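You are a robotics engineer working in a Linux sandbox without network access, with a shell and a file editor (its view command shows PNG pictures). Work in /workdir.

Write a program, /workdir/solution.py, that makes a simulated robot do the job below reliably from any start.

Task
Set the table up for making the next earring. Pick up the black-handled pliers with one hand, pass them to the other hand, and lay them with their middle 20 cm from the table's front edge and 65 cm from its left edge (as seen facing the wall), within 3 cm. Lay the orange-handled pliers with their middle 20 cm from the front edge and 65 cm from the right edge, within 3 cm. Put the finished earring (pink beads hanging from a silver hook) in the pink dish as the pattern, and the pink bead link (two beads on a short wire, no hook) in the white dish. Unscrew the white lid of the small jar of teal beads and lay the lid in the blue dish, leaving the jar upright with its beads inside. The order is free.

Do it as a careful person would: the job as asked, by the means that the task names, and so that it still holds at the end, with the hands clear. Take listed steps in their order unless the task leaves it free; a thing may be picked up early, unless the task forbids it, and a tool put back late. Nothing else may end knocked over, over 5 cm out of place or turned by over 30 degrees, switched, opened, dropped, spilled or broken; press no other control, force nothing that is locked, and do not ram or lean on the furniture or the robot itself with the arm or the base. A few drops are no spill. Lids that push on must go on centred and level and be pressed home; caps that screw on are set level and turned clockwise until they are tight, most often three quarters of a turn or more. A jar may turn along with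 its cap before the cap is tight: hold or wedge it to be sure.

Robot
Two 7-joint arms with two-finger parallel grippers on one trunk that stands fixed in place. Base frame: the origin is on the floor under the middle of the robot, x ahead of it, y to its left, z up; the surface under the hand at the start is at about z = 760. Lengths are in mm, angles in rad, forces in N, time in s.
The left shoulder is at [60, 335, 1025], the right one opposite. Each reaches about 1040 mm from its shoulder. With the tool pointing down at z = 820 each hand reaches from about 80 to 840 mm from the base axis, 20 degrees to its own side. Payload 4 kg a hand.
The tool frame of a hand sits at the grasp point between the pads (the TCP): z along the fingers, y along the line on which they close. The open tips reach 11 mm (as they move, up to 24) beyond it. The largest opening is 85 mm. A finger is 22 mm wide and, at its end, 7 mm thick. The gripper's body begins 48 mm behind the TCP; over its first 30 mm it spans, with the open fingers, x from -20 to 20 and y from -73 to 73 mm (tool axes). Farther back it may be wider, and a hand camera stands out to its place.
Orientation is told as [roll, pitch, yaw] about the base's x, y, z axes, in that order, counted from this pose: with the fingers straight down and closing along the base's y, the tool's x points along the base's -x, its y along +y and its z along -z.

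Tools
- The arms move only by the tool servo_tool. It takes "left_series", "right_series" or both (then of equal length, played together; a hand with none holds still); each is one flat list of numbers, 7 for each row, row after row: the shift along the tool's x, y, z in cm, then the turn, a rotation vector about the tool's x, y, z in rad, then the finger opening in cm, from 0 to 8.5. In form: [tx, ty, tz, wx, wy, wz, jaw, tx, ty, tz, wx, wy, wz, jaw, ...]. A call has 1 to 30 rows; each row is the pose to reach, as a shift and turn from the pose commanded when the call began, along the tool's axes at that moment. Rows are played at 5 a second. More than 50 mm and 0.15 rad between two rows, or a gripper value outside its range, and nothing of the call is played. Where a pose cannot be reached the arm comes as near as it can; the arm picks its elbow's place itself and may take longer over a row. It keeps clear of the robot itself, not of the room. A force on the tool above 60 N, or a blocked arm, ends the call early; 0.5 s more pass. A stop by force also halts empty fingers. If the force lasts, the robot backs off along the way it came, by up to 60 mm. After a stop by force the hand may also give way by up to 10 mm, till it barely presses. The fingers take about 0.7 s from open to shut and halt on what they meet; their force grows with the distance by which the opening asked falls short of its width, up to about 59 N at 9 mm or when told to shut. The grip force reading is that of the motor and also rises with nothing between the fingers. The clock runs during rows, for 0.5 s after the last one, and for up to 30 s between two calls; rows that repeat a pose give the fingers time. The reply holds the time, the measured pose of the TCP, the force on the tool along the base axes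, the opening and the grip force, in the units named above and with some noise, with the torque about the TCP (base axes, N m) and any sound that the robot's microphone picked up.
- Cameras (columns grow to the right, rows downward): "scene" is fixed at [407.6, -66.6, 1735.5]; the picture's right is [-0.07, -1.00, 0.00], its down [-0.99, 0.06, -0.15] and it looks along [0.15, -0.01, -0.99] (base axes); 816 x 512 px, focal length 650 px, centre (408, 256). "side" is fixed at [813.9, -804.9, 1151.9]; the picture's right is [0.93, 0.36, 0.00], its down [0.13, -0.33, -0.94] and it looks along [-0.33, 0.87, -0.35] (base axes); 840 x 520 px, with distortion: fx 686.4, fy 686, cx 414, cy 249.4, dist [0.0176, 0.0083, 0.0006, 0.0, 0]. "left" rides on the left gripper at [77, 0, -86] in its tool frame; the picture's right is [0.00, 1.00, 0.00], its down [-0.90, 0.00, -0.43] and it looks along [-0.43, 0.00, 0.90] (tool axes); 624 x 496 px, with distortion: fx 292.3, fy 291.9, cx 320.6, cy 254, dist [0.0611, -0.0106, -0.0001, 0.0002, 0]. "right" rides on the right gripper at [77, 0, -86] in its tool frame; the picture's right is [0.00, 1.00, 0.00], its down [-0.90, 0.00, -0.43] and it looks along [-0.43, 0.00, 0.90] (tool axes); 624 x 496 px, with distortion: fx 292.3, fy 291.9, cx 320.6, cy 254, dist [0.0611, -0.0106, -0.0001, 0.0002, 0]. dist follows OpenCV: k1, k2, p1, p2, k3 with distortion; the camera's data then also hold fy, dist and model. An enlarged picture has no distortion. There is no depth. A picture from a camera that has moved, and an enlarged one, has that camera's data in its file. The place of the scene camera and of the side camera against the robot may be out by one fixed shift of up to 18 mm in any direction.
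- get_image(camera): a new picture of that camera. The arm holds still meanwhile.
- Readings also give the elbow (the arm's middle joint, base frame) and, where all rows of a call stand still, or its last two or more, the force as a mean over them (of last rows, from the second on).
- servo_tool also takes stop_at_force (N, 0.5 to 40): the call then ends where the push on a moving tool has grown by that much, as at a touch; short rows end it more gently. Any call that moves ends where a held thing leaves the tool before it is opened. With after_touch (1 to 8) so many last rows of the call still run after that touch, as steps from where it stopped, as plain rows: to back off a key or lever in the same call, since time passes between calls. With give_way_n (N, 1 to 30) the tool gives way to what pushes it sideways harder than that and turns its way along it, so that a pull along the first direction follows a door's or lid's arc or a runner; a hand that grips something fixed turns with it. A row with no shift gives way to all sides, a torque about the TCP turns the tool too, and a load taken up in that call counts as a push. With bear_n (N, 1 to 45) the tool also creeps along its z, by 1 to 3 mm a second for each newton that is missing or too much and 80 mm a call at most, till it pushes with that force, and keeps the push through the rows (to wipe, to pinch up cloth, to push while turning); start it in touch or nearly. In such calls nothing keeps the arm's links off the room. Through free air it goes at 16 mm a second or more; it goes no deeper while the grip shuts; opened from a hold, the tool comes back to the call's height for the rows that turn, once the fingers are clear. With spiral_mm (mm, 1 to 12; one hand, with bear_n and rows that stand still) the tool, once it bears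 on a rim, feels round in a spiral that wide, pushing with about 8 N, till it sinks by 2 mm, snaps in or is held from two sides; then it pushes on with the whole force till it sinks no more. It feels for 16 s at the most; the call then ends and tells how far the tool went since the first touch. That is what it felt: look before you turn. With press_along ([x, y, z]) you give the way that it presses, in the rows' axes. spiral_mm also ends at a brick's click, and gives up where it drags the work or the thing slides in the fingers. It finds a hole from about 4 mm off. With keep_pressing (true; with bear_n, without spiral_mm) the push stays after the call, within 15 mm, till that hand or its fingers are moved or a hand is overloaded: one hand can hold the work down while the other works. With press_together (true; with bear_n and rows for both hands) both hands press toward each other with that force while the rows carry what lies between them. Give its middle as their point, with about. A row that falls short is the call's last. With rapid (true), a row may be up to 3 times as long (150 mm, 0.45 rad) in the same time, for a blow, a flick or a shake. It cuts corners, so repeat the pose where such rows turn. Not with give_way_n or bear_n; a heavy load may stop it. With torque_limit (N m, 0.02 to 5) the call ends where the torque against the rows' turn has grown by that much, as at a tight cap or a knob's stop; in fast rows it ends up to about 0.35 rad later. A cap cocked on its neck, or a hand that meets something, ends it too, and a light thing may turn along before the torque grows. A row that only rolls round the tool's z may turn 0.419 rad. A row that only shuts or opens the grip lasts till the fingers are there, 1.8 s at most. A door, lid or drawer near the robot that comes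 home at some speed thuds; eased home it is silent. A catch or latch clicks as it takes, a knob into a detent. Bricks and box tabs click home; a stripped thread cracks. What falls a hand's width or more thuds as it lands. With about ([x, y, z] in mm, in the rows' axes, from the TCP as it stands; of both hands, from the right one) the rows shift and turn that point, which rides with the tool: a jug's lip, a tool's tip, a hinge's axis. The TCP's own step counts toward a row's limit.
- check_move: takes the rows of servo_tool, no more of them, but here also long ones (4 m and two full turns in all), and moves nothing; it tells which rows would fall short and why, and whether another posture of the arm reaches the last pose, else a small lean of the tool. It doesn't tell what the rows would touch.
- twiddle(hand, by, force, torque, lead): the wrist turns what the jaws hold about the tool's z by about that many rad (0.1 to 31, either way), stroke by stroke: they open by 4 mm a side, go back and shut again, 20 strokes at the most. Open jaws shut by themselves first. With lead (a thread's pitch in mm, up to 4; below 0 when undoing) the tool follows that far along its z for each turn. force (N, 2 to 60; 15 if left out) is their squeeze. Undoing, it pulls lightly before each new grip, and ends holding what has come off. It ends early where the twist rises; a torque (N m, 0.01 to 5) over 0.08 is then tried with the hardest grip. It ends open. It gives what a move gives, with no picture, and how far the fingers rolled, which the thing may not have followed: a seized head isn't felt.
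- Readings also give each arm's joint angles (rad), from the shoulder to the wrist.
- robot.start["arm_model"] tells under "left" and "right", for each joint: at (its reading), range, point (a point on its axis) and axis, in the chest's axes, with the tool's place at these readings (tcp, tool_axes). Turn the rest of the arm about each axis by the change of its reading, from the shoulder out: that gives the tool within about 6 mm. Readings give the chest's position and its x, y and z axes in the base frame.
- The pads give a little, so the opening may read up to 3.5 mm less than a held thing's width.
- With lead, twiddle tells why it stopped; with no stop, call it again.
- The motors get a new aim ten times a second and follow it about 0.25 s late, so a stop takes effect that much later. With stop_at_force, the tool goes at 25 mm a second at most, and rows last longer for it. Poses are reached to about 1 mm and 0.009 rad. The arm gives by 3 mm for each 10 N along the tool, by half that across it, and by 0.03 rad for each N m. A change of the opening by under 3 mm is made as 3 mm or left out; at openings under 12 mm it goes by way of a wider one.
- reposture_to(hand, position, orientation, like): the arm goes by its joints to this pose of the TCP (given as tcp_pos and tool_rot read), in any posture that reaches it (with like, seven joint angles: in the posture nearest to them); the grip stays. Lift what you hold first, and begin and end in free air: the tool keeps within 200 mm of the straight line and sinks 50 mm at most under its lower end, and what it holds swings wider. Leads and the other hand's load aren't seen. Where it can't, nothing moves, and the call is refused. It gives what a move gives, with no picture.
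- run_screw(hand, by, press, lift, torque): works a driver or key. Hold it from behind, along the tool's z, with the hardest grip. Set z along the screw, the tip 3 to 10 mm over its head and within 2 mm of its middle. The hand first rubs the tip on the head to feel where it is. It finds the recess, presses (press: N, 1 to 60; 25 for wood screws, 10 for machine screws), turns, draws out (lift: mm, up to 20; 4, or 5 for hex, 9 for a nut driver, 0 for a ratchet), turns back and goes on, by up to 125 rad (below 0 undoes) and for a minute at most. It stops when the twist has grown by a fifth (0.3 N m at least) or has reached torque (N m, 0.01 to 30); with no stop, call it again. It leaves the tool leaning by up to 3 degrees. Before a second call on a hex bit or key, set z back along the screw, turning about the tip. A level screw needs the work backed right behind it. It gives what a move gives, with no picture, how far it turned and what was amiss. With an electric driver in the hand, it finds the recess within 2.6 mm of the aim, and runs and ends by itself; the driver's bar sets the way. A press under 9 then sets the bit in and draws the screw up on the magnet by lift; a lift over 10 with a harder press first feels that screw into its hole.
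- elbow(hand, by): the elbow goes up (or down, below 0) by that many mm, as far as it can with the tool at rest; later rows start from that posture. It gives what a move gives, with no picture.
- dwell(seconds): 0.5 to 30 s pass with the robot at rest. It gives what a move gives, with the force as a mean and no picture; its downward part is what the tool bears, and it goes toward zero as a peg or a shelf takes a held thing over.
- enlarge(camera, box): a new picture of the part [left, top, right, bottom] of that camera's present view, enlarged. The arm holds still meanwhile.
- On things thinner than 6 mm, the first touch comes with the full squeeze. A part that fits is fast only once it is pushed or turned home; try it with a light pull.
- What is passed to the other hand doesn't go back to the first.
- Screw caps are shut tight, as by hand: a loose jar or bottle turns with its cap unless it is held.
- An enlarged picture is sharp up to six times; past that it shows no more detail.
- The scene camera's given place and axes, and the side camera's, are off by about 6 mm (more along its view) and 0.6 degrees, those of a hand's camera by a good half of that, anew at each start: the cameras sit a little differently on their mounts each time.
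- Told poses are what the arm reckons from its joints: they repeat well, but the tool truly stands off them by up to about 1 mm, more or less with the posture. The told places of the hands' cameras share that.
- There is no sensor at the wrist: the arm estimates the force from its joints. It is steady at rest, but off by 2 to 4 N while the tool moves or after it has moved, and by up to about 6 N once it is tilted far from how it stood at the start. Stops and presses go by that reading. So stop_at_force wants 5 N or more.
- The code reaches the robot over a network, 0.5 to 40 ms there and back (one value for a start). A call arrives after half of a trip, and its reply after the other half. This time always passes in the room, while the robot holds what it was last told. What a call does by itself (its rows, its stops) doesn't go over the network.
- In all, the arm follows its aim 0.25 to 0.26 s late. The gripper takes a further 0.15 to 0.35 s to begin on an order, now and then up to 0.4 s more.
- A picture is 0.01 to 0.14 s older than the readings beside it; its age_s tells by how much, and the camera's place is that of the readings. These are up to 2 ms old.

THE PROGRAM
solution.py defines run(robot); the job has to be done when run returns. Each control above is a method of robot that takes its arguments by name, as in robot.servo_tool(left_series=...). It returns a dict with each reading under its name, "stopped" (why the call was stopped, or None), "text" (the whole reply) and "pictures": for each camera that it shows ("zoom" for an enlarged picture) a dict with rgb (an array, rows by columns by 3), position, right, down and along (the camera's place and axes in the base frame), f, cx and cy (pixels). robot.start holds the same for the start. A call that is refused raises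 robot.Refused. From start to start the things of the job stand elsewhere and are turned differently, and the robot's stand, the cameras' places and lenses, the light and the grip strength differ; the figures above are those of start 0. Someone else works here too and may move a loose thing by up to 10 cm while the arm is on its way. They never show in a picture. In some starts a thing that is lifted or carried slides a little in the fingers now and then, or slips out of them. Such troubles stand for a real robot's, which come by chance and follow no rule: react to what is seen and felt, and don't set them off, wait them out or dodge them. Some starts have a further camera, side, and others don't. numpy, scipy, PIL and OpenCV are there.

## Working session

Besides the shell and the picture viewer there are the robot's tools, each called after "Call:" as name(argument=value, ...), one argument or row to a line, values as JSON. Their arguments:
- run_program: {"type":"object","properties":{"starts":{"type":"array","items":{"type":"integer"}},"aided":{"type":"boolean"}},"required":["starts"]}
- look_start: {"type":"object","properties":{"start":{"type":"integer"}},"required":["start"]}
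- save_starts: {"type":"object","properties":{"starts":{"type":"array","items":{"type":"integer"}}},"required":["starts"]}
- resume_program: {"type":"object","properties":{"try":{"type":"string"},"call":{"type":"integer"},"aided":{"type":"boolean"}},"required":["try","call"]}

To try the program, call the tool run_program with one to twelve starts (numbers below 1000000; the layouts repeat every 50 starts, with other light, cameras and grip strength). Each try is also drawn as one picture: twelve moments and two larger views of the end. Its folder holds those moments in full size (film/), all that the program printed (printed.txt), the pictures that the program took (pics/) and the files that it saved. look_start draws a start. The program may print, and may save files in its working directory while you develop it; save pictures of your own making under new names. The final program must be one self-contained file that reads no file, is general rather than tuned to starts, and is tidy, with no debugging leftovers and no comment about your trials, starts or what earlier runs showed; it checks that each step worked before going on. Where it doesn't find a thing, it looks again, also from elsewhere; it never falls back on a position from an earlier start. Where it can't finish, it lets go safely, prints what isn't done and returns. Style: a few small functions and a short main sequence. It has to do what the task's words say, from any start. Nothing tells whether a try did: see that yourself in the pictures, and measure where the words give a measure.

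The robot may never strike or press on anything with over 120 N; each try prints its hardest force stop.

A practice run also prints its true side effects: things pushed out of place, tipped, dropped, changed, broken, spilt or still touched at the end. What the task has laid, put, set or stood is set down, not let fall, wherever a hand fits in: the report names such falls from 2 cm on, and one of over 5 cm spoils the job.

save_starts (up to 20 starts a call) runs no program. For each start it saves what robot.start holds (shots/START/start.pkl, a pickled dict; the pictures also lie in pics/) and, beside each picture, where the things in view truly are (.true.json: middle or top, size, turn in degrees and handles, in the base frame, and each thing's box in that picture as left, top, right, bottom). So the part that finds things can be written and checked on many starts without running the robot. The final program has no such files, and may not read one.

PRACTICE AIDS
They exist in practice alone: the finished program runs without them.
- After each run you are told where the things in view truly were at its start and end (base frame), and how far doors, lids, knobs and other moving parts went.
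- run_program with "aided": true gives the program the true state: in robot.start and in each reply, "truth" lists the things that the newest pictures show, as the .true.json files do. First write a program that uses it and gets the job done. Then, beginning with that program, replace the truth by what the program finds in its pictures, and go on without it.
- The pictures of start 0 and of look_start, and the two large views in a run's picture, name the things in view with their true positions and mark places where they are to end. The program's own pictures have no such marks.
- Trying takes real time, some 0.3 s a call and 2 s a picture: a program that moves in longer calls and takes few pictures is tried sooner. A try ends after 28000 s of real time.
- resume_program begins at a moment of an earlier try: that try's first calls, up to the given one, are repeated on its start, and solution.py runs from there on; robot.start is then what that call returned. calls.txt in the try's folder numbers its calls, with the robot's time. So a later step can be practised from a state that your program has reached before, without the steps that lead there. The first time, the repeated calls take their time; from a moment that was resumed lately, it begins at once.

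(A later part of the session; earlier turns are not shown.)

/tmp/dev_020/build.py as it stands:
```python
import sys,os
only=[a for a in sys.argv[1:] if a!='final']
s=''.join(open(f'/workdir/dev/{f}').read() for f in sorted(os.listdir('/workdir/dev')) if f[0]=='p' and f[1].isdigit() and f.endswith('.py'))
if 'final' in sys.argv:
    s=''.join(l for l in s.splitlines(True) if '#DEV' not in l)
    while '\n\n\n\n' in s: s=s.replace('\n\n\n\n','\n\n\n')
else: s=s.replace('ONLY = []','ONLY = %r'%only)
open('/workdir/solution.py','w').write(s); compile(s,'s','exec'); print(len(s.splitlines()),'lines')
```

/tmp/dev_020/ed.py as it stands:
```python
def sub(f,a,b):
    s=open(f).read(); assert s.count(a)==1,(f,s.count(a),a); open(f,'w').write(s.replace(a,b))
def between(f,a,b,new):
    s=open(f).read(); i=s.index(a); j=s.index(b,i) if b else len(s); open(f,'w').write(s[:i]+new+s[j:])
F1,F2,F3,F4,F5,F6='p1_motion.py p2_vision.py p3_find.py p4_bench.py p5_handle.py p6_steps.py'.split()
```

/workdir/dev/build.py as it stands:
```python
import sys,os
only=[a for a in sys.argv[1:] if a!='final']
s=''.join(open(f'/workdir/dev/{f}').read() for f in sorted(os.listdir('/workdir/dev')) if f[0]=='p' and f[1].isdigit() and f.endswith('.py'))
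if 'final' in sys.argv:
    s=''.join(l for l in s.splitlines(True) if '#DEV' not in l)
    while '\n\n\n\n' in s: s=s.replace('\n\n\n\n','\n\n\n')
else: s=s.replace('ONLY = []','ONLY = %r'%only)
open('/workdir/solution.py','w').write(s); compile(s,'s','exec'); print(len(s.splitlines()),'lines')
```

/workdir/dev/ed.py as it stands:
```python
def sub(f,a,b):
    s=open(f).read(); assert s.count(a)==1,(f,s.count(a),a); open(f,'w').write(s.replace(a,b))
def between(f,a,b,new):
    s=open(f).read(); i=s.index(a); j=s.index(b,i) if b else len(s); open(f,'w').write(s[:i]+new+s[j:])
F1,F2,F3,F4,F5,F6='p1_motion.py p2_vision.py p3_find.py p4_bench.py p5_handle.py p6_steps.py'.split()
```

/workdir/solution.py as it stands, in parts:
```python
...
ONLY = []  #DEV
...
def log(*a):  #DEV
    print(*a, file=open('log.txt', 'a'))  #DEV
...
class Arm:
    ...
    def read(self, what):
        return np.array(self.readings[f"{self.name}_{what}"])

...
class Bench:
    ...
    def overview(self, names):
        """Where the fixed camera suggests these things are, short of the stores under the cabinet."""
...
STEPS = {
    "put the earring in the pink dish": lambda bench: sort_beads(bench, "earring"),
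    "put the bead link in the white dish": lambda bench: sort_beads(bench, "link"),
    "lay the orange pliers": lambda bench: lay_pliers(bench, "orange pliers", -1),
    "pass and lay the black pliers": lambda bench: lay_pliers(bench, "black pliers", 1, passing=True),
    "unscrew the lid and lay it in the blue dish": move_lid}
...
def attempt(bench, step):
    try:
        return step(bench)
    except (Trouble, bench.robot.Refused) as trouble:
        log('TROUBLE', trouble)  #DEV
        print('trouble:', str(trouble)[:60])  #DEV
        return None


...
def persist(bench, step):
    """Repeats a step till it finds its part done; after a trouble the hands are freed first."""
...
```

View /workdir/view/a.png

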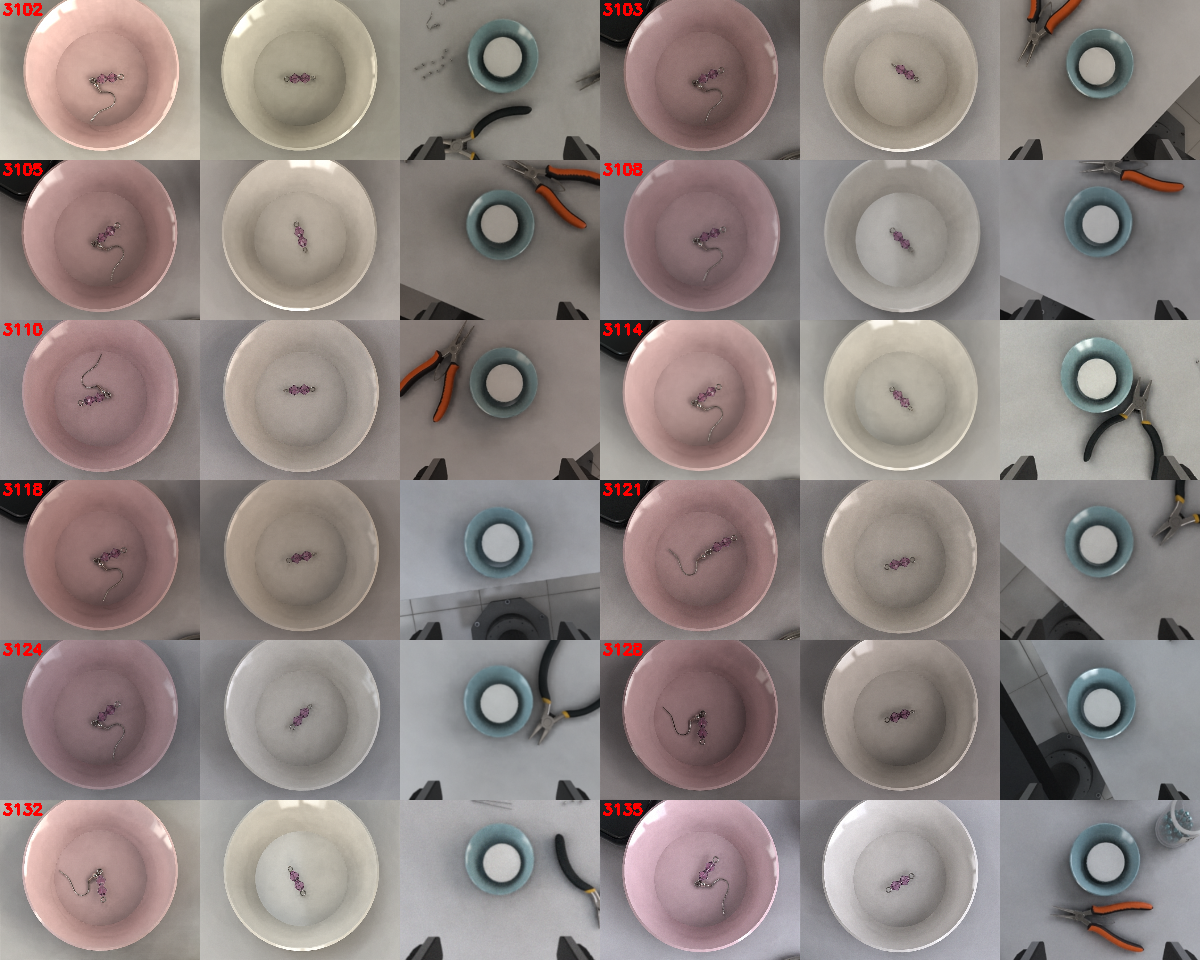

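```bash
cd /workdir/dev && cp ../solution.py dev_good_038.py && python build.py final && cd .. && awk 'length>120{print FILENAME": "FNR": "length}' solution.py; grep -n -E "DEV|DEBUG|log\(|keep\(|ONLY|open\(|pickle|truth|print\(" solution.py; python -m pyflakes solution.py 2>&1 | head; python - <<'E'
import ast,re
s=open('/workdir/solution.py').read()
t=ast.parse(s)
names=[]
for n in ast.walk(t):
    if isinstance(n,(ast.FunctionDef,ast.ClassDef)): names.append(n.name)
for n in t.body:
    if isinstance(n,ast.Assign):
        for x in ast.walk(n.targets[0]):
            if isinstance(x,ast.Name): names.append(x.id)
    if isinstance(n,(ast.Import,ast.ImportFrom)):
        names+= [(a.asname or a.name) for a in n.names]
for n in names:
    if len(re.findall(r'\b'+n+r'\b',s))<2: print('unused',n)
# unused locals / args
for f in ast.walk(t):
    if isinstance(f,ast.FunctionDef):
        st={x.id for x in ast.walk(f) if isinstance(x,ast.Name) and isinstance(x.ctx,ast.Store)}|{a.arg for a in f.args.args}
        ld={x.id for x in ast.walk(f) if isinstance(x,ast.Name) and isinstance(x.ctx,ast.Load)}
        u=st-ld-{'_','self'}
        if u: print(f.name,u)
L=sorted(((f.end_lineno-f.lineno+1,f.name) for f in ast.walk(t) if isinstance(f,ast.FunctionDef)),reverse=True)
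print(len(L),L[:10])
E
grep -n "#" solution.py | grep -v -- "-----"; tail -32 solution.py
```

```text
1400 lines
379:        self.tone = np.log(cv2.remap(rgb, pixels, None, cv2.INTER_LINEAR, borderMode=cv2.BORDER_REPLICATE) + 8)
396:    tones = np.log(pixels.reshape(-1, 3)[::7].astype(np.float32) + 8)
507:    tones = np.log(blur(picture["rgb"], 0.7)[jar] + 8) - table_tone(picture["rgb"][picture["free"] > 0])
1400:        print("Not done:", name)
python3.13: No module named pyflakes
143 [(26, 'unscrew'), (26, 'sort_beads'), (25, 'slide_dish'), (25, 'hand_over'), (21, 'posture'), (21, 'pick'), (21, 'move_lid'), (21, 'crowding'), (20, 'lay_pliers'), (20, 'choose')]
19:# The wall cabinet overhangs the table from this far behind the front edge, at this height.
406:# Pliers lie with the pivot at the origin and the nose along x; `handle` is the left one's centre line,
407:# and `middles` are the middle of the whole tool and that of the half that carries the pivot.
415:# The earring's hook from its hinge, which is 8 mm from the middle of the two beads.
602:    # A hook may reach over to the link, so only the pair that it fits best is the earring.
622:# Places to search, from the table's left and front edges: a grid, then a wider one between its points.
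730:        # The camera's told place strays a little from the hand's, and it is the hand that has to meet things.
781:            # Glare on the glass can hide the beads, so it also counts where an earlier view put the jar.
876:# A way to hold a thing: the pads' lowest corner in the thing's own frame, the hand's heading against the
877:# thing's yaw, its tilt, the width between the pads, and the opening with which the hand comes and goes.
879:# A hand with such a hold, with the thing at `xy`, turned by `yaw` and `lift` over the table.
1081:# Each step first looks whether its part of the job stands done and says so; if not, it makes one try.
1083:# The pliers go within SLACK of their goal; a dish nearer to it than DISH_CLEARANCE is slid, by LEEWAY at most.
1391:        # Later rounds check that all still stands and mend what doesn't, till nothing moves during one.
def persist(bench, step):
    """Repeats a step till it finds its part done; after a trouble the hands are freed first."""
    for _ in range(7):
        done = attempt(bench, step)
        if done:
            return True
        if done is None:
            free_hands(bench)
    return False


def at_rest(bench):
    """Whether the dishes and the pliers lie as they did when this was last asked."""
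    before, bench.stock = bench.stock, take_stock(bench, [*DISHES, *PLIERS])
    return bool(before) and all(
        np.linalg.norm(seen.xy - before[name].xy) < 5 and abs(wrap(seen.yaw - before[name].yaw)) < 0.1
        for name, seen in bench.stock.items() if name in before)


def run(robot):
    bench, undone = Bench(robot), list(STEPS)
    if persist(bench, survey):
        # Later rounds check that all still stands and mend what doesn't, till nothing moves during one.
        for _ in range(4):
            bench.searches += 1
            undone = [name for name, step in STEPS.items()
                      if not persist(bench, step)]
            if attempt(bench, at_rest):
                break
    free_hands(bench)
    for name in undone:
        print("Not done:", name)
```

```bash
cd /workdir && grep -n -A12 -E "^def (attempt|take_stock|contents|lid_in_dish)|    def in_reach" solution.py | grep -v '^--$' | cut -c1-150 | head -70; python - <<'E'
s=open('/workdir/solution.py').read()
import re
print([m.start() for m in re.finditer(r'\n\n\n\n',s)], [i+1 for i,l in enumerate(s.splitlines()) if l!=l.rstrip()])
E
sed -n 15,26p solution.py; sed -n 398,408p solution.py
```

```text
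244:    def in_reach(self, poses):
245-        text = self.robot.check_move(**self.rows(poses))["text"]
246-        return "fall short" not in text
247-
248-    def follow(self, poses, sequel):
249-        """Takes this way if it is open; tells whether the hand got to its end and can go on from there."""
250-        if not self.in_reach(poses[::-1][::len(poses) // 20 + 1][::-1] + sequel):
251-            return False
252-        self.play(poses + poses[-1:])
253-        return alike(self.pose, poses[-1]) and (not sequel or self.in_reach(sequel))
254-
255-    def travel(self, position, axes, then=()):
256-        """Goes through free air to a pose from which the poses `then` can follow."""
851:def take_stock(bench, names):
852-    stock = {name: found[0] for name, found in bench.overview(names).items() if found}
853-    return stock
854-
855-
856-def survey(bench):
857-    """Measures the table's front corners with the hands' cameras, and takes stock of the things."""
858-    for arm in bench.arms:
859-        bench.park(arm)
860-    for arm in bench.arms:
861-        arm.mount = np.zeros(4)
862-        rough = table_corner(bench.picture(arm), np.array([300.0, 50 + 750 * arm.side]), arm.side, 220)
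863-        if rough is None:
1088:def contents(bench, dish):
1089-    """The pairs of beads that lie in the dish, by their kind; in doubt, a pair is of the kind that belongs there."""
1090-    arm = bench.find(dish)
1091-    xy = bench.places[dish].xy
1092-    picture = bench.close_up(arm, bench.picture(arm), above(xy, DISH_FLOOR), 90)
1093-    pairs = bead_pairs(picture, xy, least_hook=0.3 if dish == BEADS["earring"] else 0.5)
1094-    return {kind: seen for kind, seen in pairs if np.linalg.norm(seen.xy - xy) < 30}
1095-
1096-
1097-def reaches(arm, xy):
1098-    return any(all(arm.posture(above(xy, height), attitude(arm.outward(xy), tilt))[1] > 0.15 for height in (20, 150))
1099-               for tilt in (0.15, 0.35, 0.75))
1100-
1296:def lid_in_dish(bench, arm):
1297-    xy = bench.places["blue dish"].xy
1298-    picture = bench.picture(arm)
1299-    lids = find_lids(picture, xy, 45, DISH_FLOOR + LID_HEIGHT)
1300-    return any(np.linalg.norm(seen.xy - xy) < 20 for seen in lids)
1301-
1302-
1303-def move_lid(bench):
1304-    """Brings the lid to the blue dish: from the jar, or from the table if it has come to lie there."""
1305-    if "jar" in bench.history:
1306-        if lid_in_dish(bench, bench.find("blue dish")):
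1307-            return True
1308-        jar = bench.places["jar"].xy
1357:def attempt(bench, step):
1358-    try:
1359-        return step(bench)
1360-    except (Trouble, bench.robot.Refused) as trouble:
1361-        return None
1362-
1363-
1364-def free_hands(bench):
1365-    if not any(attempt(bench, clear_hands) for _ in range(3)):
1366-        attempt(bench, let_go)
1367-
1368-
1369-def persist(bench, step):
[] []
JOINT_LIMITS = np.array([3.05, 2.2, 3.05, 2.53, 3.05, 2.04, 3.05])
FINGERS_DOWN = np.diag([1.0, -1.0, -1.0])
OPEN = 85.0
PAD_CORNER = 4.0
# The wall cabinet overhangs the table from this far behind the front edge, at this height.
CABINET_FRONT, CABINET_BOTTOM = 638.0, 215.0


class Trouble(Exception):
    """A step went wrong in a way that a fresh look and another try may mend."""


    return np.median(tones[grey > np.percentile(grey, 40)], 0)


# ---------------------------------------------------------------- recognising things

Seen = namedtuple("Seen", "xy yaw score")
Pliers = namedtuple("Pliers", "handle nose middles colour")

# Pliers lie with the pivot at the origin and the nose along x; `handle` is the left one's centre line,
# and `middles` are the middle of the whole tool and that of the half that carries the pivot.
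PLIERS = {
```

```bash
cd /workdir/dev && cat > e3.py <<'E'
from ed import *
sub(F4,'''    stock = {name: found[0] for name, found in bench.overview(names).items() if found}
    log('stock', {n: s.xy.round().tolist() for n, s in stock.items()})  #DEV
    return stock
''','''    return {name: found[0] for name, found in bench.overview(names).items() if found}
''')
sub(F6,'''        print('trouble:', str(trouble)[:60])  #DEV
''','''        print("Interrupted:", trouble)
''')
sub(F6,'''            undone = [name for name, step in STEPS.items()
                      if (not ONLY or any(word in name for word in ONLY)) and not log('=====', name)  #DEV
                      if not persist(bench, step)]
''','''            undone = [name for name, step in STEPS.items() if not persist(bench, step)]
''')
sub(F6,'''    for _ in range(7):
        done = attempt(bench, step)
''','''    log('=====', {v: k for k, v in STEPS.items()}.get(step, 'survey'))  #DEV
    for _ in range(7):
        done = attempt(bench, step)
''')
E
python e3.py && python build.py final && cd .. && grep -c DEV solution.py; diff <(grep -v '#DEV' dev/dev_good_038.py | grep -v '^$') <(grep -v '^$' solution.py); md5sum solution.py
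```

```text
1399 lines
0
689,690c689
<     stock = {name: found[0] for name, found in bench.overview(names).items() if found}
<     return stock
---
>     return {name: found[0] for name, found in bench.overview(names).items() if found}
1102a1102
>         print("Interrupted:", trouble)
1128,1129c1128
<             undone = [name for name, step in STEPS.items()
<                       if not persist(bench, step)]
---
>             undone = [name for name, step in STEPS.items() if not persist(bench, step)]
b50d3b308aa12cb1f72f695708313cd5  solution.py
```

Call:
run_program(
  starts=[40,41,42,43,44,45,46,47,48,49],
  aided=false,
)

```text
start 40: the program ran to its end; ended at 362 s after 285 calls; force stops 0; side effects: none; picture: runs/039_start40/film.png
truly, at the start (base frame, mm): flat-nose pliers middle [789.0, 86.0, 765.0], turned -90.0 degrees; work table top [700.0, 150.0, 760.0], turned -90.0 degrees; round-nose pliers middle [659.0, 56.0, 766.0], turned -90.0 degrees; bead earring middle [688.0, -84.0, 761.0], turned 153.0 degrees; sorting dish middle [760.0, -110.0, 772.0], turned -90.0 degrees; bead link middle [744.0, 246.0, 763.0], turned 114.0 degrees; sorting dish middle [566.0, -265.0, 772.0], turned -161.0 degrees; teal bead jar middle [530.0, -90.0, 789.0], turned -90.0 degrees; sorting dish middle [416.0, 281.0, 772.0], turned 118.0 degrees; ear hook middle [655.0, 226.0, 761.0], turned -29.0 degrees; ear hook middle [671.0, 169.0, 761.0], turned 9.0 degrees; ear hook middle [643.0, 305.0, 761.0], turned -35.0 degrees; round-nose pliers handle middle [633.0, 52.0, 766.0], turned to -0.0 degrees (shut 0.0, open 15.0); jar lid middle [530.0, -90.0, 815.0], turned -90.0 degrees; head pin middle [635.0, 366.0, 761.0], turned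 178.0 degrees; head pin middle [651.0, 365.0, 761.0], turned -165.0 degrees
truly, at the end (base frame, mm): flat-nose pliers middle [501.0, 260.0, 765.0], turned 81.0 degrees; work table top [700.0, 150.0, 760.0], turned -90.0 degrees; round-nose pliers middle [508.0, 49.0, 766.0], turned -103.0 degrees; bead earring middle [754.0, -119.0, 765.0], turned -168.0 degrees; sorting dish middle [760.0, -110.0, 772.0], turned -90.0 degrees; bead link middle [569.0, -265.0, 767.0], turned 37.0 degrees; sorting dish middle [566.0, -265.0, 772.0], turned -161.0 degrees; teal bead jar middle [528.0, -92.0, 789.0], turned -91.0 degrees; sorting dish middle [415.0, 279.0, 772.0], turned 119.0 degrees; water jug middle [680.0, -525.0, 832.0], turned -70.0 degrees; kitchen scale tare button middle [574.0, 715.0, 779.0], slid to -0.0 (shut 0.0, open 2.0); sponge middle [630.0, -380.0, 776.0]; jar lid middle [415.0, 276.0, 770.0], turned -175.0 degrees; kitchen scale middle [660.0, 770.0, 769.0], turned -90.0 degrees; brass bangle middle [670.0, -270.0, 762.0], turned -90.0 degrees; spacer bead middle [603.0, 272.0, 762.0], turned -4.0 degrees
truly, parts that move: round-nose pliers handle turns from 0 (shut) to 15 (open) degrees: -0 at the start, -0 to -0 on the way, -0 at the end; kitchen scale tare button slides from 0 (shut) to 2 (open) mm: -0 at the start, -0 to -0 on the way, -0 at the end; bead drop turns from -125 (shut) to 125 (open) degrees: -101.7 at the start, -125 to -100.6 on the way, -123.2 at the end; flat-nose pliers handle turns from 0 (shut) to 24 (open) degrees: -0 at the start, -0 to -0 on the way, -0 at the end

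start 41: the program ran to its end; ended at 509 s after 430 calls; force stops 0; side effects: none; picture: runs/039_start41/film.png
truly, at the start (base frame, mm): flat-nose pliers middle [789.0, 36.0, 765.0], turned -90.0 degrees; work table top [700.0, 100.0, 760.0], turned -90.0 degrees; round-nose pliers middle [649.0, -9.0, 766.0], turned -90.0 degrees; sorting dish middle [760.0, -160.0, 772.0], turned -90.0 degrees; bead link middle [744.0, 196.0, 763.0], turned 114.0 degrees; sorting dish middle [548.0, -291.0, 772.0], turned -55.0 degrees; teal bead jar middle [530.0, -140.0, 789.0], turned -90.0 degrees; sorting dish middle [523.0, 181.0, 772.0], turned 159.0 degrees; jar lid middle [530.0, -140.0, 815.0], turned -90.0 degrees; ear hook middle [655.0, 176.0, 761.0], turned -29.0 degrees; ear hook middle [671.0, 150.0, 761.0], turned -5.0 degrees; ear hook middle [671.0, 120.0, 761.0], turned 9.0 degrees; ear hook middle [642.0, 255.0, 761.0], turned -35.0 degrees; ear hook middle [670.0, 145.0, 761.0], turned -92.0 degrees; ear hook middle [670.0, 119.0, 761.0], turned -166.0 degrees; round-nose pliers handle middle [623.0, -13.0, 766.0], turned to -0.0 degrees (shut 0.0, open 15.0)
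truly, at the end (base frame, mm): flat-nose pliers middle [490.0, 195.0, 765.0], turned -115.0 degrees; work table top [700.0, 100.0, 760.0], turned -90.0 degrees; round-nose pliers middle [508.0, -2.0, 766.0], turned -103.0 degrees; sorting dish middle [760.0, -160.0, 772.0], turned -90.0 degrees; bead link middle [552.0, -287.0, 767.0], turned -123.0 degrees; sorting dish middle [548.0, -291.0, 772.0], turned -55.0 degrees; teal bead jar middle [529.0, -137.0, 789.0], turned -75.0 degrees; sorting dish middle [551.0, 152.0, 772.0], turned 159.0 degrees; kitchen scale tare button middle [574.0, 665.0, 779.0], slid to -0.0 (shut 0.0, open 2.0); sponge middle [630.0, -430.0, 776.0]; water jug middle [680.0, -575.0, 832.0], turned -70.0 degrees; kitchen scale middle [660.0, 720.0, 769.0], turned -90.0 degrees; brass bangle middle [670.0, -320.0, 762.0], turned -90.0 degrees; head pin middle [618.0, 314.0, 761.0], turned 160.0 degrees; head pin middle [622.0, 314.0, 761.0], turned 164.0 degrees; head pin middle [626.0, 313.0, 761.0], turned 169.0 degrees
truly, parts that move: round-nose pliers handle turns from 0 (shut) to 15 (open) degrees: -0 at the start, -0 to -0 on the way, -0 at the end; kitchen scale tare button slides from 0 (shut) to 2 (open) mm: -0 at the start, -0 to -0 on the way, -0 at the end; bead drop turns from -125 (shut) to 125 (open) degrees: -101.7 at the start, -125 to -101.7 on the way, -121.6 at the end; cleaner start key slides from 0 (shut) to 2 (open) mm: -0 at the start, -0 to -0 on the way, -0 at the end; pin end turns from 0 (shut) to 85 (open) degrees: -0 at the start, -0 to -0 on the way, -0 at the end; pin end turns from 0 (shut) to 85 (open) degrees: 0 at the start, 0 to 0 on the way, 0 at the end; pin end turns from 0 (shut) to 85 (open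) degrees: 0 at the start, 0 to 0 on the way, 0 at the end; pin end turns from 0 (shut) to 85 (open) degrees: 0 at the start, 0 to 0 on the way, 0 at the end
Interrupted: the fingers closed on nothing
Interrupted: the fingers closed on nothing
Interrupted: the fingers closed on nothing
Interrupted: the fingers closed on nothing

start 42: the program ran to its end; ended at 356 s after 291 calls; force stops 0; side effects: none; picture: runs/039_start42/film.png
truly, at the start (base frame, mm): flat-nose pliers middle [839.0, 86.0, 765.0], turned -90.0 degrees; work table top [750.0, 150.0, 760.0], turned -90.0 degrees; round-nose pliers middle [666.0, 70.0, 766.0], turned -90.0 degrees; bead earring middle [734.0, 100.0, 761.0], turned -134.0 degrees; sorting dish middle [810.0, -110.0, 772.0], turned -90.0 degrees; bead link middle [794.0, 246.0, 763.0], turned 114.0 degrees; sorting dish middle [605.0, -280.0, 772.0], turned -166.0 degrees; teal bead jar middle [580.0, -90.0, 789.0], turned -90.0 degrees; sorting dish middle [461.0, 96.0, 772.0], turned 107.0 degrees; jar lid middle [580.0, -90.0, 815.0], turned -90.0 degrees; round-nose pliers handle middle [640.0, 66.0, 766.0], turned to -0.0 degrees (shut 0.0, open 15.0); ear hook middle [721.0, 200.0, 761.0], turned -5.0 degrees; brass bangle middle [720.0, -270.0, 762.0], turned -90.0 degrees; steel bangle middle [750.0, -185.0, 762.0], turned -90.0 degrees; bead drop middle [738.0, 114.0, 763.0], turned to -101.7 degrees (shut -125.0, open 125.0); sponge middle [680.0, -380.0, 776.0]
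truly, at the end (base frame, mm): flat-nose pliers middle [553.0, 261.0, 765.0], turned 66.0 degrees; work table top [750.0, 150.0, 760.0], turned -90.0 degrees; round-nose pliers middle [555.0, 49.0, 766.0], turned -100.0 degrees; sorting dish middle [810.0, -110.0, 772.0], turned -90.0 degrees; bead link middle [605.0, -280.0, 767.0], turned 49.0 degrees; sorting dish middle [605.0, -280.0, 772.0], turned -166.0 degrees; teal bead jar middle [584.0, -93.0, 789.0], turned -75.0 degrees; sorting dish middle [461.0, 95.0, 772.0], turned 107.0 degrees; kitchen scale tare button middle [624.0, 715.0, 779.0], slid to -0.0 (shut 0.0, open 2.0); water jug middle [730.0, -525.0, 832.0], turned -70.0 degrees; sponge middle [680.0, -380.0, 776.0]; kitchen scale middle [710.0, 770.0, 769.0], turned -90.0 degrees; brass bangle middle [720.0, -270.0, 762.0], turned -90.0 degrees
truly, parts that move: round-nose pliers handle turns from 0 (shut) to 15 (open) degrees: -0 at the start, -0 to -0 on the way, -0 at the end; bead drop turns from -125 (shut) to 125 (open) degrees: -101.7 at the start, -101.7 to 87.8 on the way, 87.8 at the end; kitchen scale tare button slides from 0 (shut) to 2 (open) mm: -0 at the start, -0 to -0 on the way, -0 at the end; cleaner start key slides from 0 (shut) to 2 (open) mm: -0 at the start, -0 to -0 on the way, -0 at the end; cleaner time key slides from 0 (shut) to 2 (open) mm: -0 at the start, -0 to -0 on the way, -0 at the end; flat-nose pliers handle turns from 0 (shut) to 24 (open) degrees: -0 at the start, -0 to -0 on the way, -0 at the end; hook eye turns from 0 (shut) to 70 (open) degrees: -0 at the start, -0 to -0 on the way, -0 at the end; phone side button slides from 0 (shut) to 1 (open) mm: -0 at the start, -0 to -0 on the way, -0 at the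 end

start 43: the program ran to its end; ended at 783 s after 587 calls; force stops 0; side effects: charm tipped; charm was pushed out of place; picture: runs/039_start43/film.png
truly, at the start (base frame, mm): flat-nose pliers middle [689.0, 36.0, 765.0], turned -90.0 degrees; work table top [600.0, 100.0, 760.0], turned -90.0 degrees; round-nose pliers middle [564.0, -3.0, 766.0], turned -90.0 degrees; sorting dish middle [660.0, -160.0, 772.0], turned -90.0 degrees; bead link middle [644.0, 196.0, 763.0], turned 114.0 degrees; sorting dish middle [335.0, -140.0, 772.0], turned 117.0 degrees; teal bead jar middle [430.0, -140.0, 789.0], turned -90.0 degrees; sorting dish middle [402.0, 248.0, 772.0], turned -152.0 degrees; jar lid middle [430.0, -140.0, 815.0], turned -90.0 degrees; steel bangle middle [600.0, -235.0, 762.0], turned -90.0 degrees; brass bangle middle [570.0, -320.0, 762.0], turned -90.0 degrees; round-nose pliers handle middle [538.0, -7.0, 766.0], turned to -0.0 degrees (shut 0.0, open 15.0); gift box lid middle [720.0, -260.0, 781.0], turned -90.0 degrees; ear hook middle [555.0, 176.0, 761.0], turned -29.0 degrees; gift box middle [720.0, -260.0, 773.0], turned -90.0 degrees; ear hook middle [571.0, 150.0, 761.0], turned -5.0 degrees
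truly, at the end (base frame, mm): flat-nose pliers middle [416.0, 204.0, 765.0], turned 68.0 degrees; work table top [600.0, 100.0, 760.0], turned -90.0 degrees; round-nose pliers middle [407.0, 2.0, 766.0], turned -73.0 degrees; sorting dish middle [660.0, -160.0, 772.0], turned -90.0 degrees; bead link middle [335.0, -140.0, 767.0], turned 14.0 degrees; sorting dish middle [335.0, -140.0, 772.0], turned 117.0 degrees; teal bead jar middle [429.0, -135.0, 789.0], turned -74.0 degrees; sorting dish middle [370.0, 256.0, 772.0], turned -154.0 degrees; water jug middle [580.0, -575.0, 832.0], turned -70.0 degrees; kitchen scale tare button middle [474.0, 665.0, 779.0], slid to -0.0 (shut 0.0, open 2.0); sponge middle [530.0, -430.0, 776.0]; kitchen scale middle [560.0, 720.0, 769.0], turned -90.0 degrees; brass bangle middle [570.0, -320.0, 762.0], turned -90.0 degrees; cleaner start key middle [736.0, -466.0, 802.0], slid to -0.0 (shut 0.0, open 2.0); teardrop pendant mould middle [700.0, 630.0, 764.0], turned -90.0 degrees; cleaner time key middle [736.0, -394.0, 802.0], slid to -0.0 (shut 0.0, open 2.0)
truly, parts that move: round-nose pliers handle turns from 0 (shut) to 15 (open) degrees: -0 at the start, -0 to -0 on the way, -0 at the end; kitchen scale tare button slides from 0 (shut) to 2 (open) mm: -0 at the start, -0 to -0 on the way, -0 at the end; cleaner time key slides from 0 (shut) to 2 (open) mm: -0 at the start, -0 to -0 on the way, -0 at the end; cleaner start key slides from 0 (shut) to 2 (open) mm: -0 at the start, -0 to -0 on the way, -0 at the end; flat-nose pliers handle turns from 0 (shut) to 24 (open) degrees: -0 at the start, -0 to 0.2 on the way, -0 at the end; bead drop turns from -125 (shut) to 125 (open) degrees: -101.7 at the start, -101.7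 to -5.8 on the way, -6.5 at the end; phone side button slides from 0 (shut) to 1 (open) mm: -0 at the start, -0 to -0 on the way, -0 at the end; pin end turns from 0 (shut) to 85 (open) degrees: -0 at the start, -0 to -0 on the way, -0 at the end
Interrupted: stopped in row 2 (left hand): the held thing left the tool; the commanded pose is now the measured one
Interrupted: the fingers closed on nothing
Interrupted: stopped in row 10 (left hand): the held thing left the tool; the commanded pose is now the measured one
Interrupted: stopped in row 4 (left hand): the held thing left the tool; the commanded pose is now the measured one
Interrupted: there is no room to lay it like this
Interrupted: the fingers closed on nothing

start 44: the program ran to its end; ended at 405 s after 290 calls; force stops 0; side effects: none; picture: runs/039_start44/film.png
truly, at the start (base frame, mm): flat-nose pliers middle [789.0, 36.0, 765.0], turned -90.0 degrees; work table top [700.0, 100.0, 760.0], turned -90.0 degrees; round-nose pliers middle [683.0, -7.0, 766.0], turned -90.0 degrees; bead earring middle [586.0, 291.0, 761.0], turned 174.0 degrees; sorting dish middle [760.0, -160.0, 772.0], turned -90.0 degrees; bead link middle [744.0, 196.0, 763.0], turned 114.0 degrees; sorting dish middle [565.0, -230.0, 772.0], turned -36.0 degrees; teal bead jar middle [530.0, -140.0, 789.0], turned -90.0 degrees; sorting dish middle [507.0, 106.0, 772.0], turned -38.0 degrees; jar lid middle [530.0, -140.0, 815.0], turned -90.0 degrees; bead drop middle [599.0, 297.0, 763.0], turned to -101.7 degrees (shut -125.0, open 125.0); head pin middle [618.0, 314.0, 761.0], turned 160.0 degrees; head pin middle [622.0, 314.0, 761.0], turned 164.0 degrees; ear hook middle [642.0, 255.0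, 761.0], turned -35.0 degrees; head pin middle [626.0, 313.0, 761.0], turned 169.0 degrees; head pin middle [631.0, 314.0, 761.0], turned 174.0 degrees
truly, at the end (base frame, mm): flat-nose pliers middle [508.0, 222.0, 765.0], turned 96.0 degrees; work table top [700.0, 100.0, 760.0], turned -90.0 degrees; round-nose pliers middle [505.0, -3.0, 766.0], turned -130.0 degrees; bead earring middle [751.0, -164.0, 765.0], turned 169.0 degrees; sorting dish middle [760.0, -160.0, 772.0], turned -90.0 degrees; bead link middle [563.0, -231.0, 767.0], turned 29.0 degrees; sorting dish middle [565.0, -230.0, 772.0], turned -36.0 degrees; teal bead jar middle [533.0, -142.0, 789.0], turned -90.0 degrees; sorting dish middle [506.0, 105.0, 772.0], turned -39.0 degrees; kitchen scale tare button middle [574.0, 665.0, 779.0], slid to -0.0 (shut 0.0, open 2.0); sponge middle [630.0, -430.0, 776.0]; water jug middle [680.0, -575.0, 832.0], turned -70.0 degrees; kitchen scale middle [660.0, 720.0, 769.0], turned -90.0 degrees; brass bangle middle [670.0, -320.0, 762.0], turned -90.0 degrees; head pin middle [618.0, 314.0, 761.0], turned 160.0 degrees; head pin middle [622.0, 314.0, 761.0], turned 164.0 degrees
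truly, parts that move: bead drop turns from -125 (shut) to 125 (open) degrees: -101.7 at the start, -125 to -99.4 on the way, -124.8 at the end; kitchen scale tare button slides from 0 (shut) to 2 (open) mm: -0 at the start, -0 to -0 on the way, -0 at the end; round-nose pliers handle turns from 0 (shut) to 15 (open) degrees: -0 at the start, -0 to -0 on the way, -0 at the end; cleaner start key slides from 0 (shut) to 2 (open) mm: -0 at the start, -0 to -0 on the way, -0 at the end; pin end turns from 0 (shut) to 85 (open) degrees: -0 at the start, -0 to -0 on the way, -0 at the end; pin end turns from 0 (shut) to 85 (open) degrees: -0 at the start, -0 to -0 on the way, -0 at the end; pin end turns from 0 (shut) to 85 (open) degrees: -0 at the start, -0 to -0 on the way, -0 at the end; pin end turns from 0 (shut) to 85 (open) degrees: -0 at the start, -0 to -0 on the way, -0 at the end

start 45: the program ran to its end; ended at 455 s after 368 calls; force stops 0; side effects: flat pliers was dropped, not set down; flat-nose pliers was let fall 7 cm into its place; picture: runs/039_start45/film.png
truly, at the start (base frame, mm): flat-nose pliers middle [739.0, -14.0, 765.0], turned -90.0 degrees; work table top [650.0, 50.0, 760.0], turned -90.0 degrees; round-nose pliers middle [644.0, -54.0, 766.0], turned -90.0 degrees; sorting dish middle [710.0, -210.0, 772.0], turned -90.0 degrees; bead link middle [694.0, 146.0, 763.0], turned 114.0 degrees; sorting dish middle [600.0, -200.0, 772.0], turned -90.0 degrees; teal bead jar middle [480.0, -190.0, 789.0], turned -90.0 degrees; sorting dish middle [468.0, 275.0, 772.0], turned 77.0 degrees; jar lid middle [480.0, -190.0, 815.0], turned -90.0 degrees; steel bangle middle [650.0, -285.0, 762.0], turned -90.0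 degrees; brass bangle middle [620.0, -370.0, 762.0], turned -90.0 degrees; bead drop middle [667.0, -130.0, 763.0], turned to -101.7 degrees (shut -125.0, open 125.0); round-nose pliers handle middle [618.0, -58.0, 766.0], turned to -0.0 degrees (shut 0.0, open 15.0); ear hook middle [605.0, 126.0, 761.0], turned -29.0 degrees; ear hook middle [593.0, 205.0, 761.0], turned -35.0 degrees; ear hook middle [621.0, 100.0, 761.0], turned -5.0 degrees
truly, at the end (base frame, mm): flat-nose pliers middle [459.0, 60.0, 765.0], turned -114.0 degrees; work table top [650.0, 50.0, 760.0], turned -90.0 degrees; round-nose pliers middle [457.0, -51.0, 766.0], turned -88.0 degrees; bead earring middle [719.0, -206.0, 765.0], turned -15.0 degrees; sorting dish middle [710.0, -210.0, 772.0], turned -90.0 degrees; bead link middle [601.0, -199.0, 767.0], turned 33.0 degrees; sorting dish middle [600.0, -200.0, 772.0], turned -90.0 degrees; teal bead jar middle [478.0, -185.0, 789.0], turned -74.0 degrees; sorting dish middle [467.0, 275.0, 772.0], turned 77.0 degrees; kitchen scale tare button middle [524.0, 615.0, 779.0], slid to -0.0 (shut 0.0, open 2.0); sponge middle [580.0, -480.0, 776.0]; water jug middle [630.0, -625.0, 832.0], turned -70.0 degrees; kitchen scale middle [610.0, 670.0, 769.0], turned -90.0 degrees; brass bangle middle [620.0, -370.0, 762.0], turned -90.0 degrees; jar lid middle [465.0, 279.0, 770.0], turned -160.0 degrees; steel bangle middle [650.0, -285.0, 762.0], turned -90.0 degrees
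truly, parts that move: bead drop turns from -125 (shut) to 125 (open) degrees: -101.7 at the start, -125 to -99.7 on the way, -124.6 at the end; round-nose pliers handle turns from 0 (shut) to 15 (open) degrees: -0 at the start, -0 to -0 on the way, -0 at the end; kitchen scale tare button slides from 0 (shut) to 2 (open) mm: -0 at the start, -0 to -0 on the way, -0 at the end; cleaner time key slides from 0 (shut) to 2 (open) mm: -0 at the start, -0 to -0 on the way, -0 at the end; cleaner start key slides from 0 (shut) to 2 (open) mm: -0 at the start, -0 to -0 on the way, -0 at the end; pin end turns from 0 (shut) to 85 (open) degrees: -0 at the start, -0 to -0 on the way, -0 at the end; pin end turns from 0 (shut) to 85 (open) degrees: 0 at the start, 0 to 0 on the way, 0 at the end; flat-nose pliers handle turns from 0 (shut) to 24 (open) degrees: -0 at the start, -0 to -0 on the way, -0 at the end
Interrupted: stopped in row 8 (right hand): the held thing left the tool; the commanded pose is now the measured one
Interrupted: no way to reach it
Interrupted: no way to reach it
Interrupted: no way to reach it
Interrupted: no way to reach it
Interrupted: no way to reach it
Interrupted: no way to reach it
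Interrupted: no way to reach it
Interrupted: no way to reach it
Interrupted: no way to reach it
Interrupted: no way to reach it
Interrupted: no way to reach it
Interrupted: no way to reach it
Interrupted: no way to reach it
Not done: pass and lay the black pliers

start 46: the program ran to its end; ended at 446 s after 351 calls; force stops 0; side effects: none; picture: runs/039_start46/film.png
truly, at the start (base frame, mm): flat-nose pliers middle [739.0, 36.0, 765.0], turned -90.0 degrees; work table top [650.0, 100.0, 760.0], turned -90.0 degrees; round-nose pliers middle [557.0, -2.0, 766.0], turned -90.0 degrees; sorting dish middle [710.0, -160.0, 772.0], turned -90.0 degrees; bead link middle [694.0, 196.0, 763.0], turned 114.0 degrees; sorting dish middle [582.0, -120.0, 772.0], turned -3.0 degrees; teal bead jar middle [480.0, -140.0, 789.0], turned -90.0 degrees; sorting dish middle [284.0, 174.0, 772.0], turned -1.0 degrees; jar lid middle [480.0, -140.0, 815.0], turned -90.0 degrees; ear hook middle [593.0, 255.0, 761.0], turned -35.0 degrees; ear hook middle [605.0, 176.0, 761.0], turned -29.0 degrees; head pin middle [568.0, 314.0, 761.0], turned 160.0 degrees; head pin middle [572.0, 314.0, 761.0], turned 164.0 degrees; head pin middle [581.0, 313.0, 761.0], turned 174.0 degrees; ear hook middle [633.0, 237.0, 761.0], turned -151.0 degrees; ear hook middle [621.0, 150.0, 761.0], turned -5.0 degrees
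truly, at the end (base frame, mm): flat-nose pliers middle [451.0, 212.0, 765.0], turned 80.0 degrees; work table top [650.0, 100.0, 760.0], turned -90.0 degrees; round-nose pliers middle [457.0, 1.0, 766.0], turned -53.0 degrees; sorting dish middle [710.0, -160.0, 772.0], turned -90.0 degrees; bead link middle [581.0, -122.0, 767.0], turned 43.0 degrees; sorting dish middle [582.0, -120.0, 772.0], turned -3.0 degrees; teal bead jar middle [477.0, -137.0, 789.0], turned -89.0 degrees; sorting dish middle [283.0, 176.0, 772.0], turned -1.0 degrees; kitchen scale tare button middle [524.0, 665.0, 779.0], slid to -0.0 (shut 0.0, open 2.0); water jug middle [630.0, -575.0, 832.0], turned -70.0 degrees; sponge middle [580.0, -430.0, 776.0]; kitchen scale middle [610.0, 720.0, 769.0], turned -90.0 degrees; brass bangle middle [620.0, -320.0, 762.0], turned -90.0 degrees; steel bangle middle [650.0, -235.0, 762.0], turned -90.0 degrees; cleaner start key middle [786.0, -466.0, 802.0], slid to -0.0 (shut 0.0, open 2.0); teardrop pendant mould middle [750.0, 630.0, 764.0], turned -90.0 degrees
truly, parts that move: round-nose pliers handle turns from 0 (shut) to 15 (open) degrees: -0 at the start, -0 to -0 on the way, -0 at the end; kitchen scale tare button slides from 0 (shut) to 2 (open) mm: -0 at the start, -0 to -0 on the way, -0 at the end; cleaner start key slides from 0 (shut) to 2 (open) mm: -0 at the start, -0 to -0 on the way, -0 at the end; flat-nose pliers handle turns from 0 (shut) to 24 (open) degrees: -0 at the start, -0 to -0 on the way, -0 at the end; bead drop turns from -125 (shut) to 125 (open) degrees: -101.7 at the start, -125 to -101.7 on the way, -124.9 at the end; top left findings cabinet drawer slides from 0 (shut) to 117 (open) mm: 0 at the start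, 0 to 0 on the way, 0 at the end; middle left findings cabinet drawer slides from 0 (shut) to 117 (open) mm: 0 at the start, 0 to 0 on the way, 0 at the end

start 47: the program ran to its end; ended at 412 s after 321 calls; force stops 0; side effects: none; picture: runs/039_start47/film.png
truly, at the start (base frame, mm): flat-nose pliers middle [739.0, -14.0, 765.0], turned -90.0 degrees; work table top [650.0, 50.0, 760.0], turned -90.0 degrees; round-nose pliers middle [591.0, -31.0, 766.0], turned -90.0 degrees; bead earring middle [751.0, 82.0, 761.0], turned 60.0 degrees; sorting dish middle [607.0, -168.0, 772.0], turned 48.0 degrees; bead link middle [694.0, 146.0, 763.0], turned 114.0 degrees; sorting dish middle [380.0, -265.0, 772.0], turned 154.0 degrees; teal bead jar middle [480.0, -190.0, 789.0], turned -90.0 degrees; sorting dish middle [509.0, 241.0, 772.0], turned -163.0 degrees; jar lid middle [480.0, -190.0, 815.0], turned -90.0 degrees; brass bangle middle [620.0, -370.0, 762.0], turned -90.0 degrees; ear hook middle [605.0, 126.0, 761.0], turned -29.0 degrees; ear hook middle [593.0, 205.0, 761.0], turned -35.0 degrees; sponge middle [580.0, -480.0, 776.0]; ear hook middle [621.0, 100.0, 761.0], turned -5.0 degrees; ear hook middle [620.0, 95.0, 761.0], turned -92.0 degrees
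truly, at the end (base frame, mm): flat-nose pliers middle [454.0, 154.0, 765.0], turned 66.0 degrees; work table top [650.0, 50.0, 760.0], turned -90.0 degrees; round-nose pliers middle [443.0, -50.0, 766.0], turned 92.0 degrees; sorting dish middle [607.0, -168.0, 772.0], turned 48.0 degrees; bead link middle [378.0, -266.0, 767.0], turned 43.0 degrees; sorting dish middle [380.0, -265.0, 772.0], turned 154.0 degrees; teal bead jar middle [480.0, -187.0, 789.0], turned -90.0 degrees; sorting dish middle [509.0, 240.0, 772.0], turned -163.0 degrees; kitchen scale tare button middle [524.0, 615.0, 779.0], slid to -0.0 (shut 0.0, open 2.0); sponge middle [580.0, -480.0, 776.0]; water jug middle [630.0, -625.0, 832.0], turned -70.0 degrees; kitchen scale middle [610.0, 670.0, 769.0], turned -90.0 degrees; brass bangle middle [620.0, -370.0, 762.0], turned -90.0 degrees; steel bangle middle [650.0, -285.0, 762.0], turned -90.0 degrees; teardrop pendant mould middle [750.0, 580.0, 764.0], turned -90.0 degrees; cleaner time key middle [786.0, -444.0, 802.0], slid to -0.0 (shut 0.0, open 2.0)
truly, parts that move: kitchen scale tare button slides from 0 (shut) to 2 (open) mm: -0 at the start, -0 to -0 on the way, -0 at the end; cleaner time key slides from 0 (shut) to 2 (open) mm: -0 at the start, -0 to -0 on the way, -0 at the end; cleaner start key slides from 0 (shut) to 2 (open) mm: -0 at the start, -0 to -0 on the way, -0 at the end; flat-nose pliers handle turns from 0 (shut) to 24 (open) degrees: -0 at the start, -0 to -0 on the way, -0 at the end; round-nose pliers handle turns from 0 (shut) to 15 (open) degrees: -0 at the start, -0 to -0 on the way, -0 at the end; bead drop turns from -125 (shut) to 125 (open) degrees: -101.7 at the start, -125 to -101.7 on the way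, -124.4 at the end; pin end turns from 0 (shut) to 85 (open) degrees: 0 at the start, 0 to 0 on the way, 0 at the end
Interrupted: the fingers closed on nothing

start 48: the program ran to its end; ended at 403 s after 308 calls; force stops 0; side effects: none; picture: runs/039_start48/film.png
truly, at the start (base frame, mm): flat-nose pliers middle [839.0, -14.0, 765.0], turned -90.0 degrees; work table top [750.0, 50.0, 760.0], turned -90.0 degrees; round-nose pliers middle [692.0, -54.0, 766.0], turned -90.0 degrees; sorting dish middle [810.0, -210.0, 772.0], turned -90.0 degrees; sorting dish middle [572.0, -321.0, 772.0], turned -14.0 degrees; teal bead jar middle [580.0, -190.0, 789.0], turned -90.0 degrees; sorting dish middle [417.0, 163.0, 772.0], turned 66.0 degrees; jar lid middle [580.0, -190.0, 815.0], turned -90.0 degrees; brass bangle middle [720.0, -370.0, 762.0], turned -90.0 degrees; sponge middle [680.0, -480.0, 776.0]; steel bangle middle [750.0, -285.0, 762.0], turned -90.0 degrees; round-nose pliers handle middle [666.0, -58.0, 766.0], turned to -0.0 degrees (shut 0.0, open 15.0)
truly, at the end (base frame, mm): flat-nose pliers middle [558.0, 160.0, 765.0], turned 50.0 degrees; work table top [750.0, 50.0, 760.0], turned -90.0 degrees; round-nose pliers middle [558.0, -51.0, 766.0], turned -89.0 degrees; sorting dish middle [810.0, -210.0, 772.0], turned -90.0 degrees; bead link middle [570.0, -324.0, 767.0], turned 45.0 degrees; sorting dish middle [572.0, -321.0, 772.0], turned -14.0 degrees; teal bead jar middle [580.0, -187.0, 789.0], turned -90.0 degrees; sorting dish middle [417.0, 163.0, 772.0], turned 66.0 degrees; kitchen scale tare button middle [624.0, 615.0, 779.0], slid to -0.0 (shut 0.0, open 2.0); sponge middle [680.0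, -480.0, 776.0]; water jug middle [730.0, -625.0, 832.0], turned -70.0 degrees; kitchen scale middle [710.0, 670.0, 769.0], turned -90.0 degrees; brass bangle middle [720.0, -370.0, 762.0], turned -90.0 degrees
truly, parts that move: round-nose pliers handle turns from 0 (shut) to 15 (open) degrees: -0 at the start, -0 to -0 on the way, -0 at the end; kitchen scale tare button slides from 0 (shut) to 2 (open) mm: -0 at the start, -0 to -0 on the way, -0 at the end; cleaner start key slides from 0 (shut) to 2 (open) mm: -0 at the start, -0 to -0 on the way, -0 at the end; cleaner time key slides from 0 (shut) to 2 (open) mm: -0 at the start, -0 to -0 on the way, -0 at the end; flat-nose pliers handle turns from 0 (shut) to 24 (open) degrees: -0 at the start, -0 to -0 on the way, -0 at the end; bead drop turns from -125 (shut) to 125 (open) degrees: -101.7 at the start, -115.6 to 6.2 on the way, 6.2 at the end; pin end turns from 0 (shut) to 85 (open) degrees: -0 at the start, -0 to -0 on the way, -0 at the end; pin end turns from 0 (shut) to 85 (open) degrees: 0 at the start, 0 to 0 on the way, 0 at the end
Interrupted: the fingers closed on nothing

start 49: the program ran to its end; ended at 450 s after 367 calls; force stops 0; side effects: none; picture: runs/039_start49/film.png
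truly, at the start (base frame, mm): flat-nose pliers middle [789.0, 36.0, 765.0], turned -90.0 degrees; work table top [700.0, 100.0, 760.0], turned -90.0 degrees; round-nose pliers middle [674.0, -16.0, 766.0], turned -90.0 degrees; bead earring middle [937.0, 42.0, 761.0], turned 155.0 degrees; sorting dish middle [760.0, -160.0, 772.0], turned -90.0 degrees; bead link middle [744.0, 196.0, 763.0], turned 114.0 degrees; sorting dish middle [431.0, -164.0, 772.0], turned -14.0 degrees; teal bead jar middle [530.0, -140.0, 789.0], turned -90.0 degrees; sorting dish middle [414.0, 141.0, 772.0], turned 30.0 degrees; jar lid middle [530.0, -140.0, 815.0], turned -90.0 degrees; ear hook middle [643.0, 255.0, 761.0], turned -35.0 degrees; ear hook middle [655.0, 176.0, 761.0], turned -29.0 degrees; ear hook middle [671.0, 150.0, 761.0], turned -5.0 degrees; head pin middle [631.0, 313.0, 761.0], turned 174.0 degrees; ear hook middle [670.0, 145.0, 761.0], turned -92.0 degrees; head pin middle [643.0, 314.0, 761.0], turned -174.0 degrees
truly, at the end (base frame, mm): flat-nose pliers middle [508.0, 190.0, 765.0], turned -69.0 degrees; work table top [700.0, 100.0, 760.0], turned -90.0 degrees; round-nose pliers middle [504.0, -2.0, 766.0], turned -114.0 degrees; bead earring middle [747.0, -158.0, 765.0], turned 127.0 degrees; sorting dish middle [760.0, -160.0, 772.0], turned -90.0 degrees; bead link middle [431.0, -166.0, 767.0], turned 30.0 degrees; sorting dish middle [431.0, -164.0, 772.0], turned -14.0 degrees; teal bead jar middle [528.0, -138.0, 789.0], turned -89.0 degrees; sorting dish middle [414.0, 141.0, 772.0], turned 30.0 degrees; kitchen scale tare button middle [574.0, 665.0, 779.0], slid to -0.0 (shut 0.0, open 2.0); sponge middle [630.0, -430.0, 776.0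]; water jug middle [680.0, -575.0, 832.0], turned -70.0 degrees; kitchen scale middle [660.0, 720.0, 769.0], turned -90.0 degrees; brass bangle middle [670.0, -320.0, 762.0], turned -90.0 degrees; flat-nose pliers handle middle [489.0, 224.0, 764.0], turned to -0.0 degrees (shut 0.0, open 24.0)
truly, parts that move: round-nose pliers handle turns from 0 (shut) to 15 (open) degrees: -0 at the start, -0 to -0 on the way, -0 at the end; kitchen scale tare button slides from 0 (shut) to 2 (open) mm: -0 at the start, -0 to -0 on the way, -0 at the end; cleaner start key slides from 0 (shut) to 2 (open) mm: -0 at the start, -0 to -0 on the way, -0 at the end; flat-nose pliers handle turns from 0 (shut) to 24 (open) degrees: -0 at the start, -0 to -0 on the way, -0 at the end; pin end turns from 0 (shut) to 85 (open) degrees: -0 at the start, -0 to -0 on the way, -0 at the end; pin end turns from 0 (shut) to 85 (open) degrees: 0 at the start, 0 to 0 on the way, 0 at the end; pin end turns from 0 (shut) to 85 (open) degrees: 0 at the start, 0 to 0 on the way, 0 at the end; pin end turns from 0 (shut) to 85 (open) degrees: 0 at the start, 0 to 0 on the way, 0 at the end
Interrupted: something is in the way
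Interrupted: something is in the way
```

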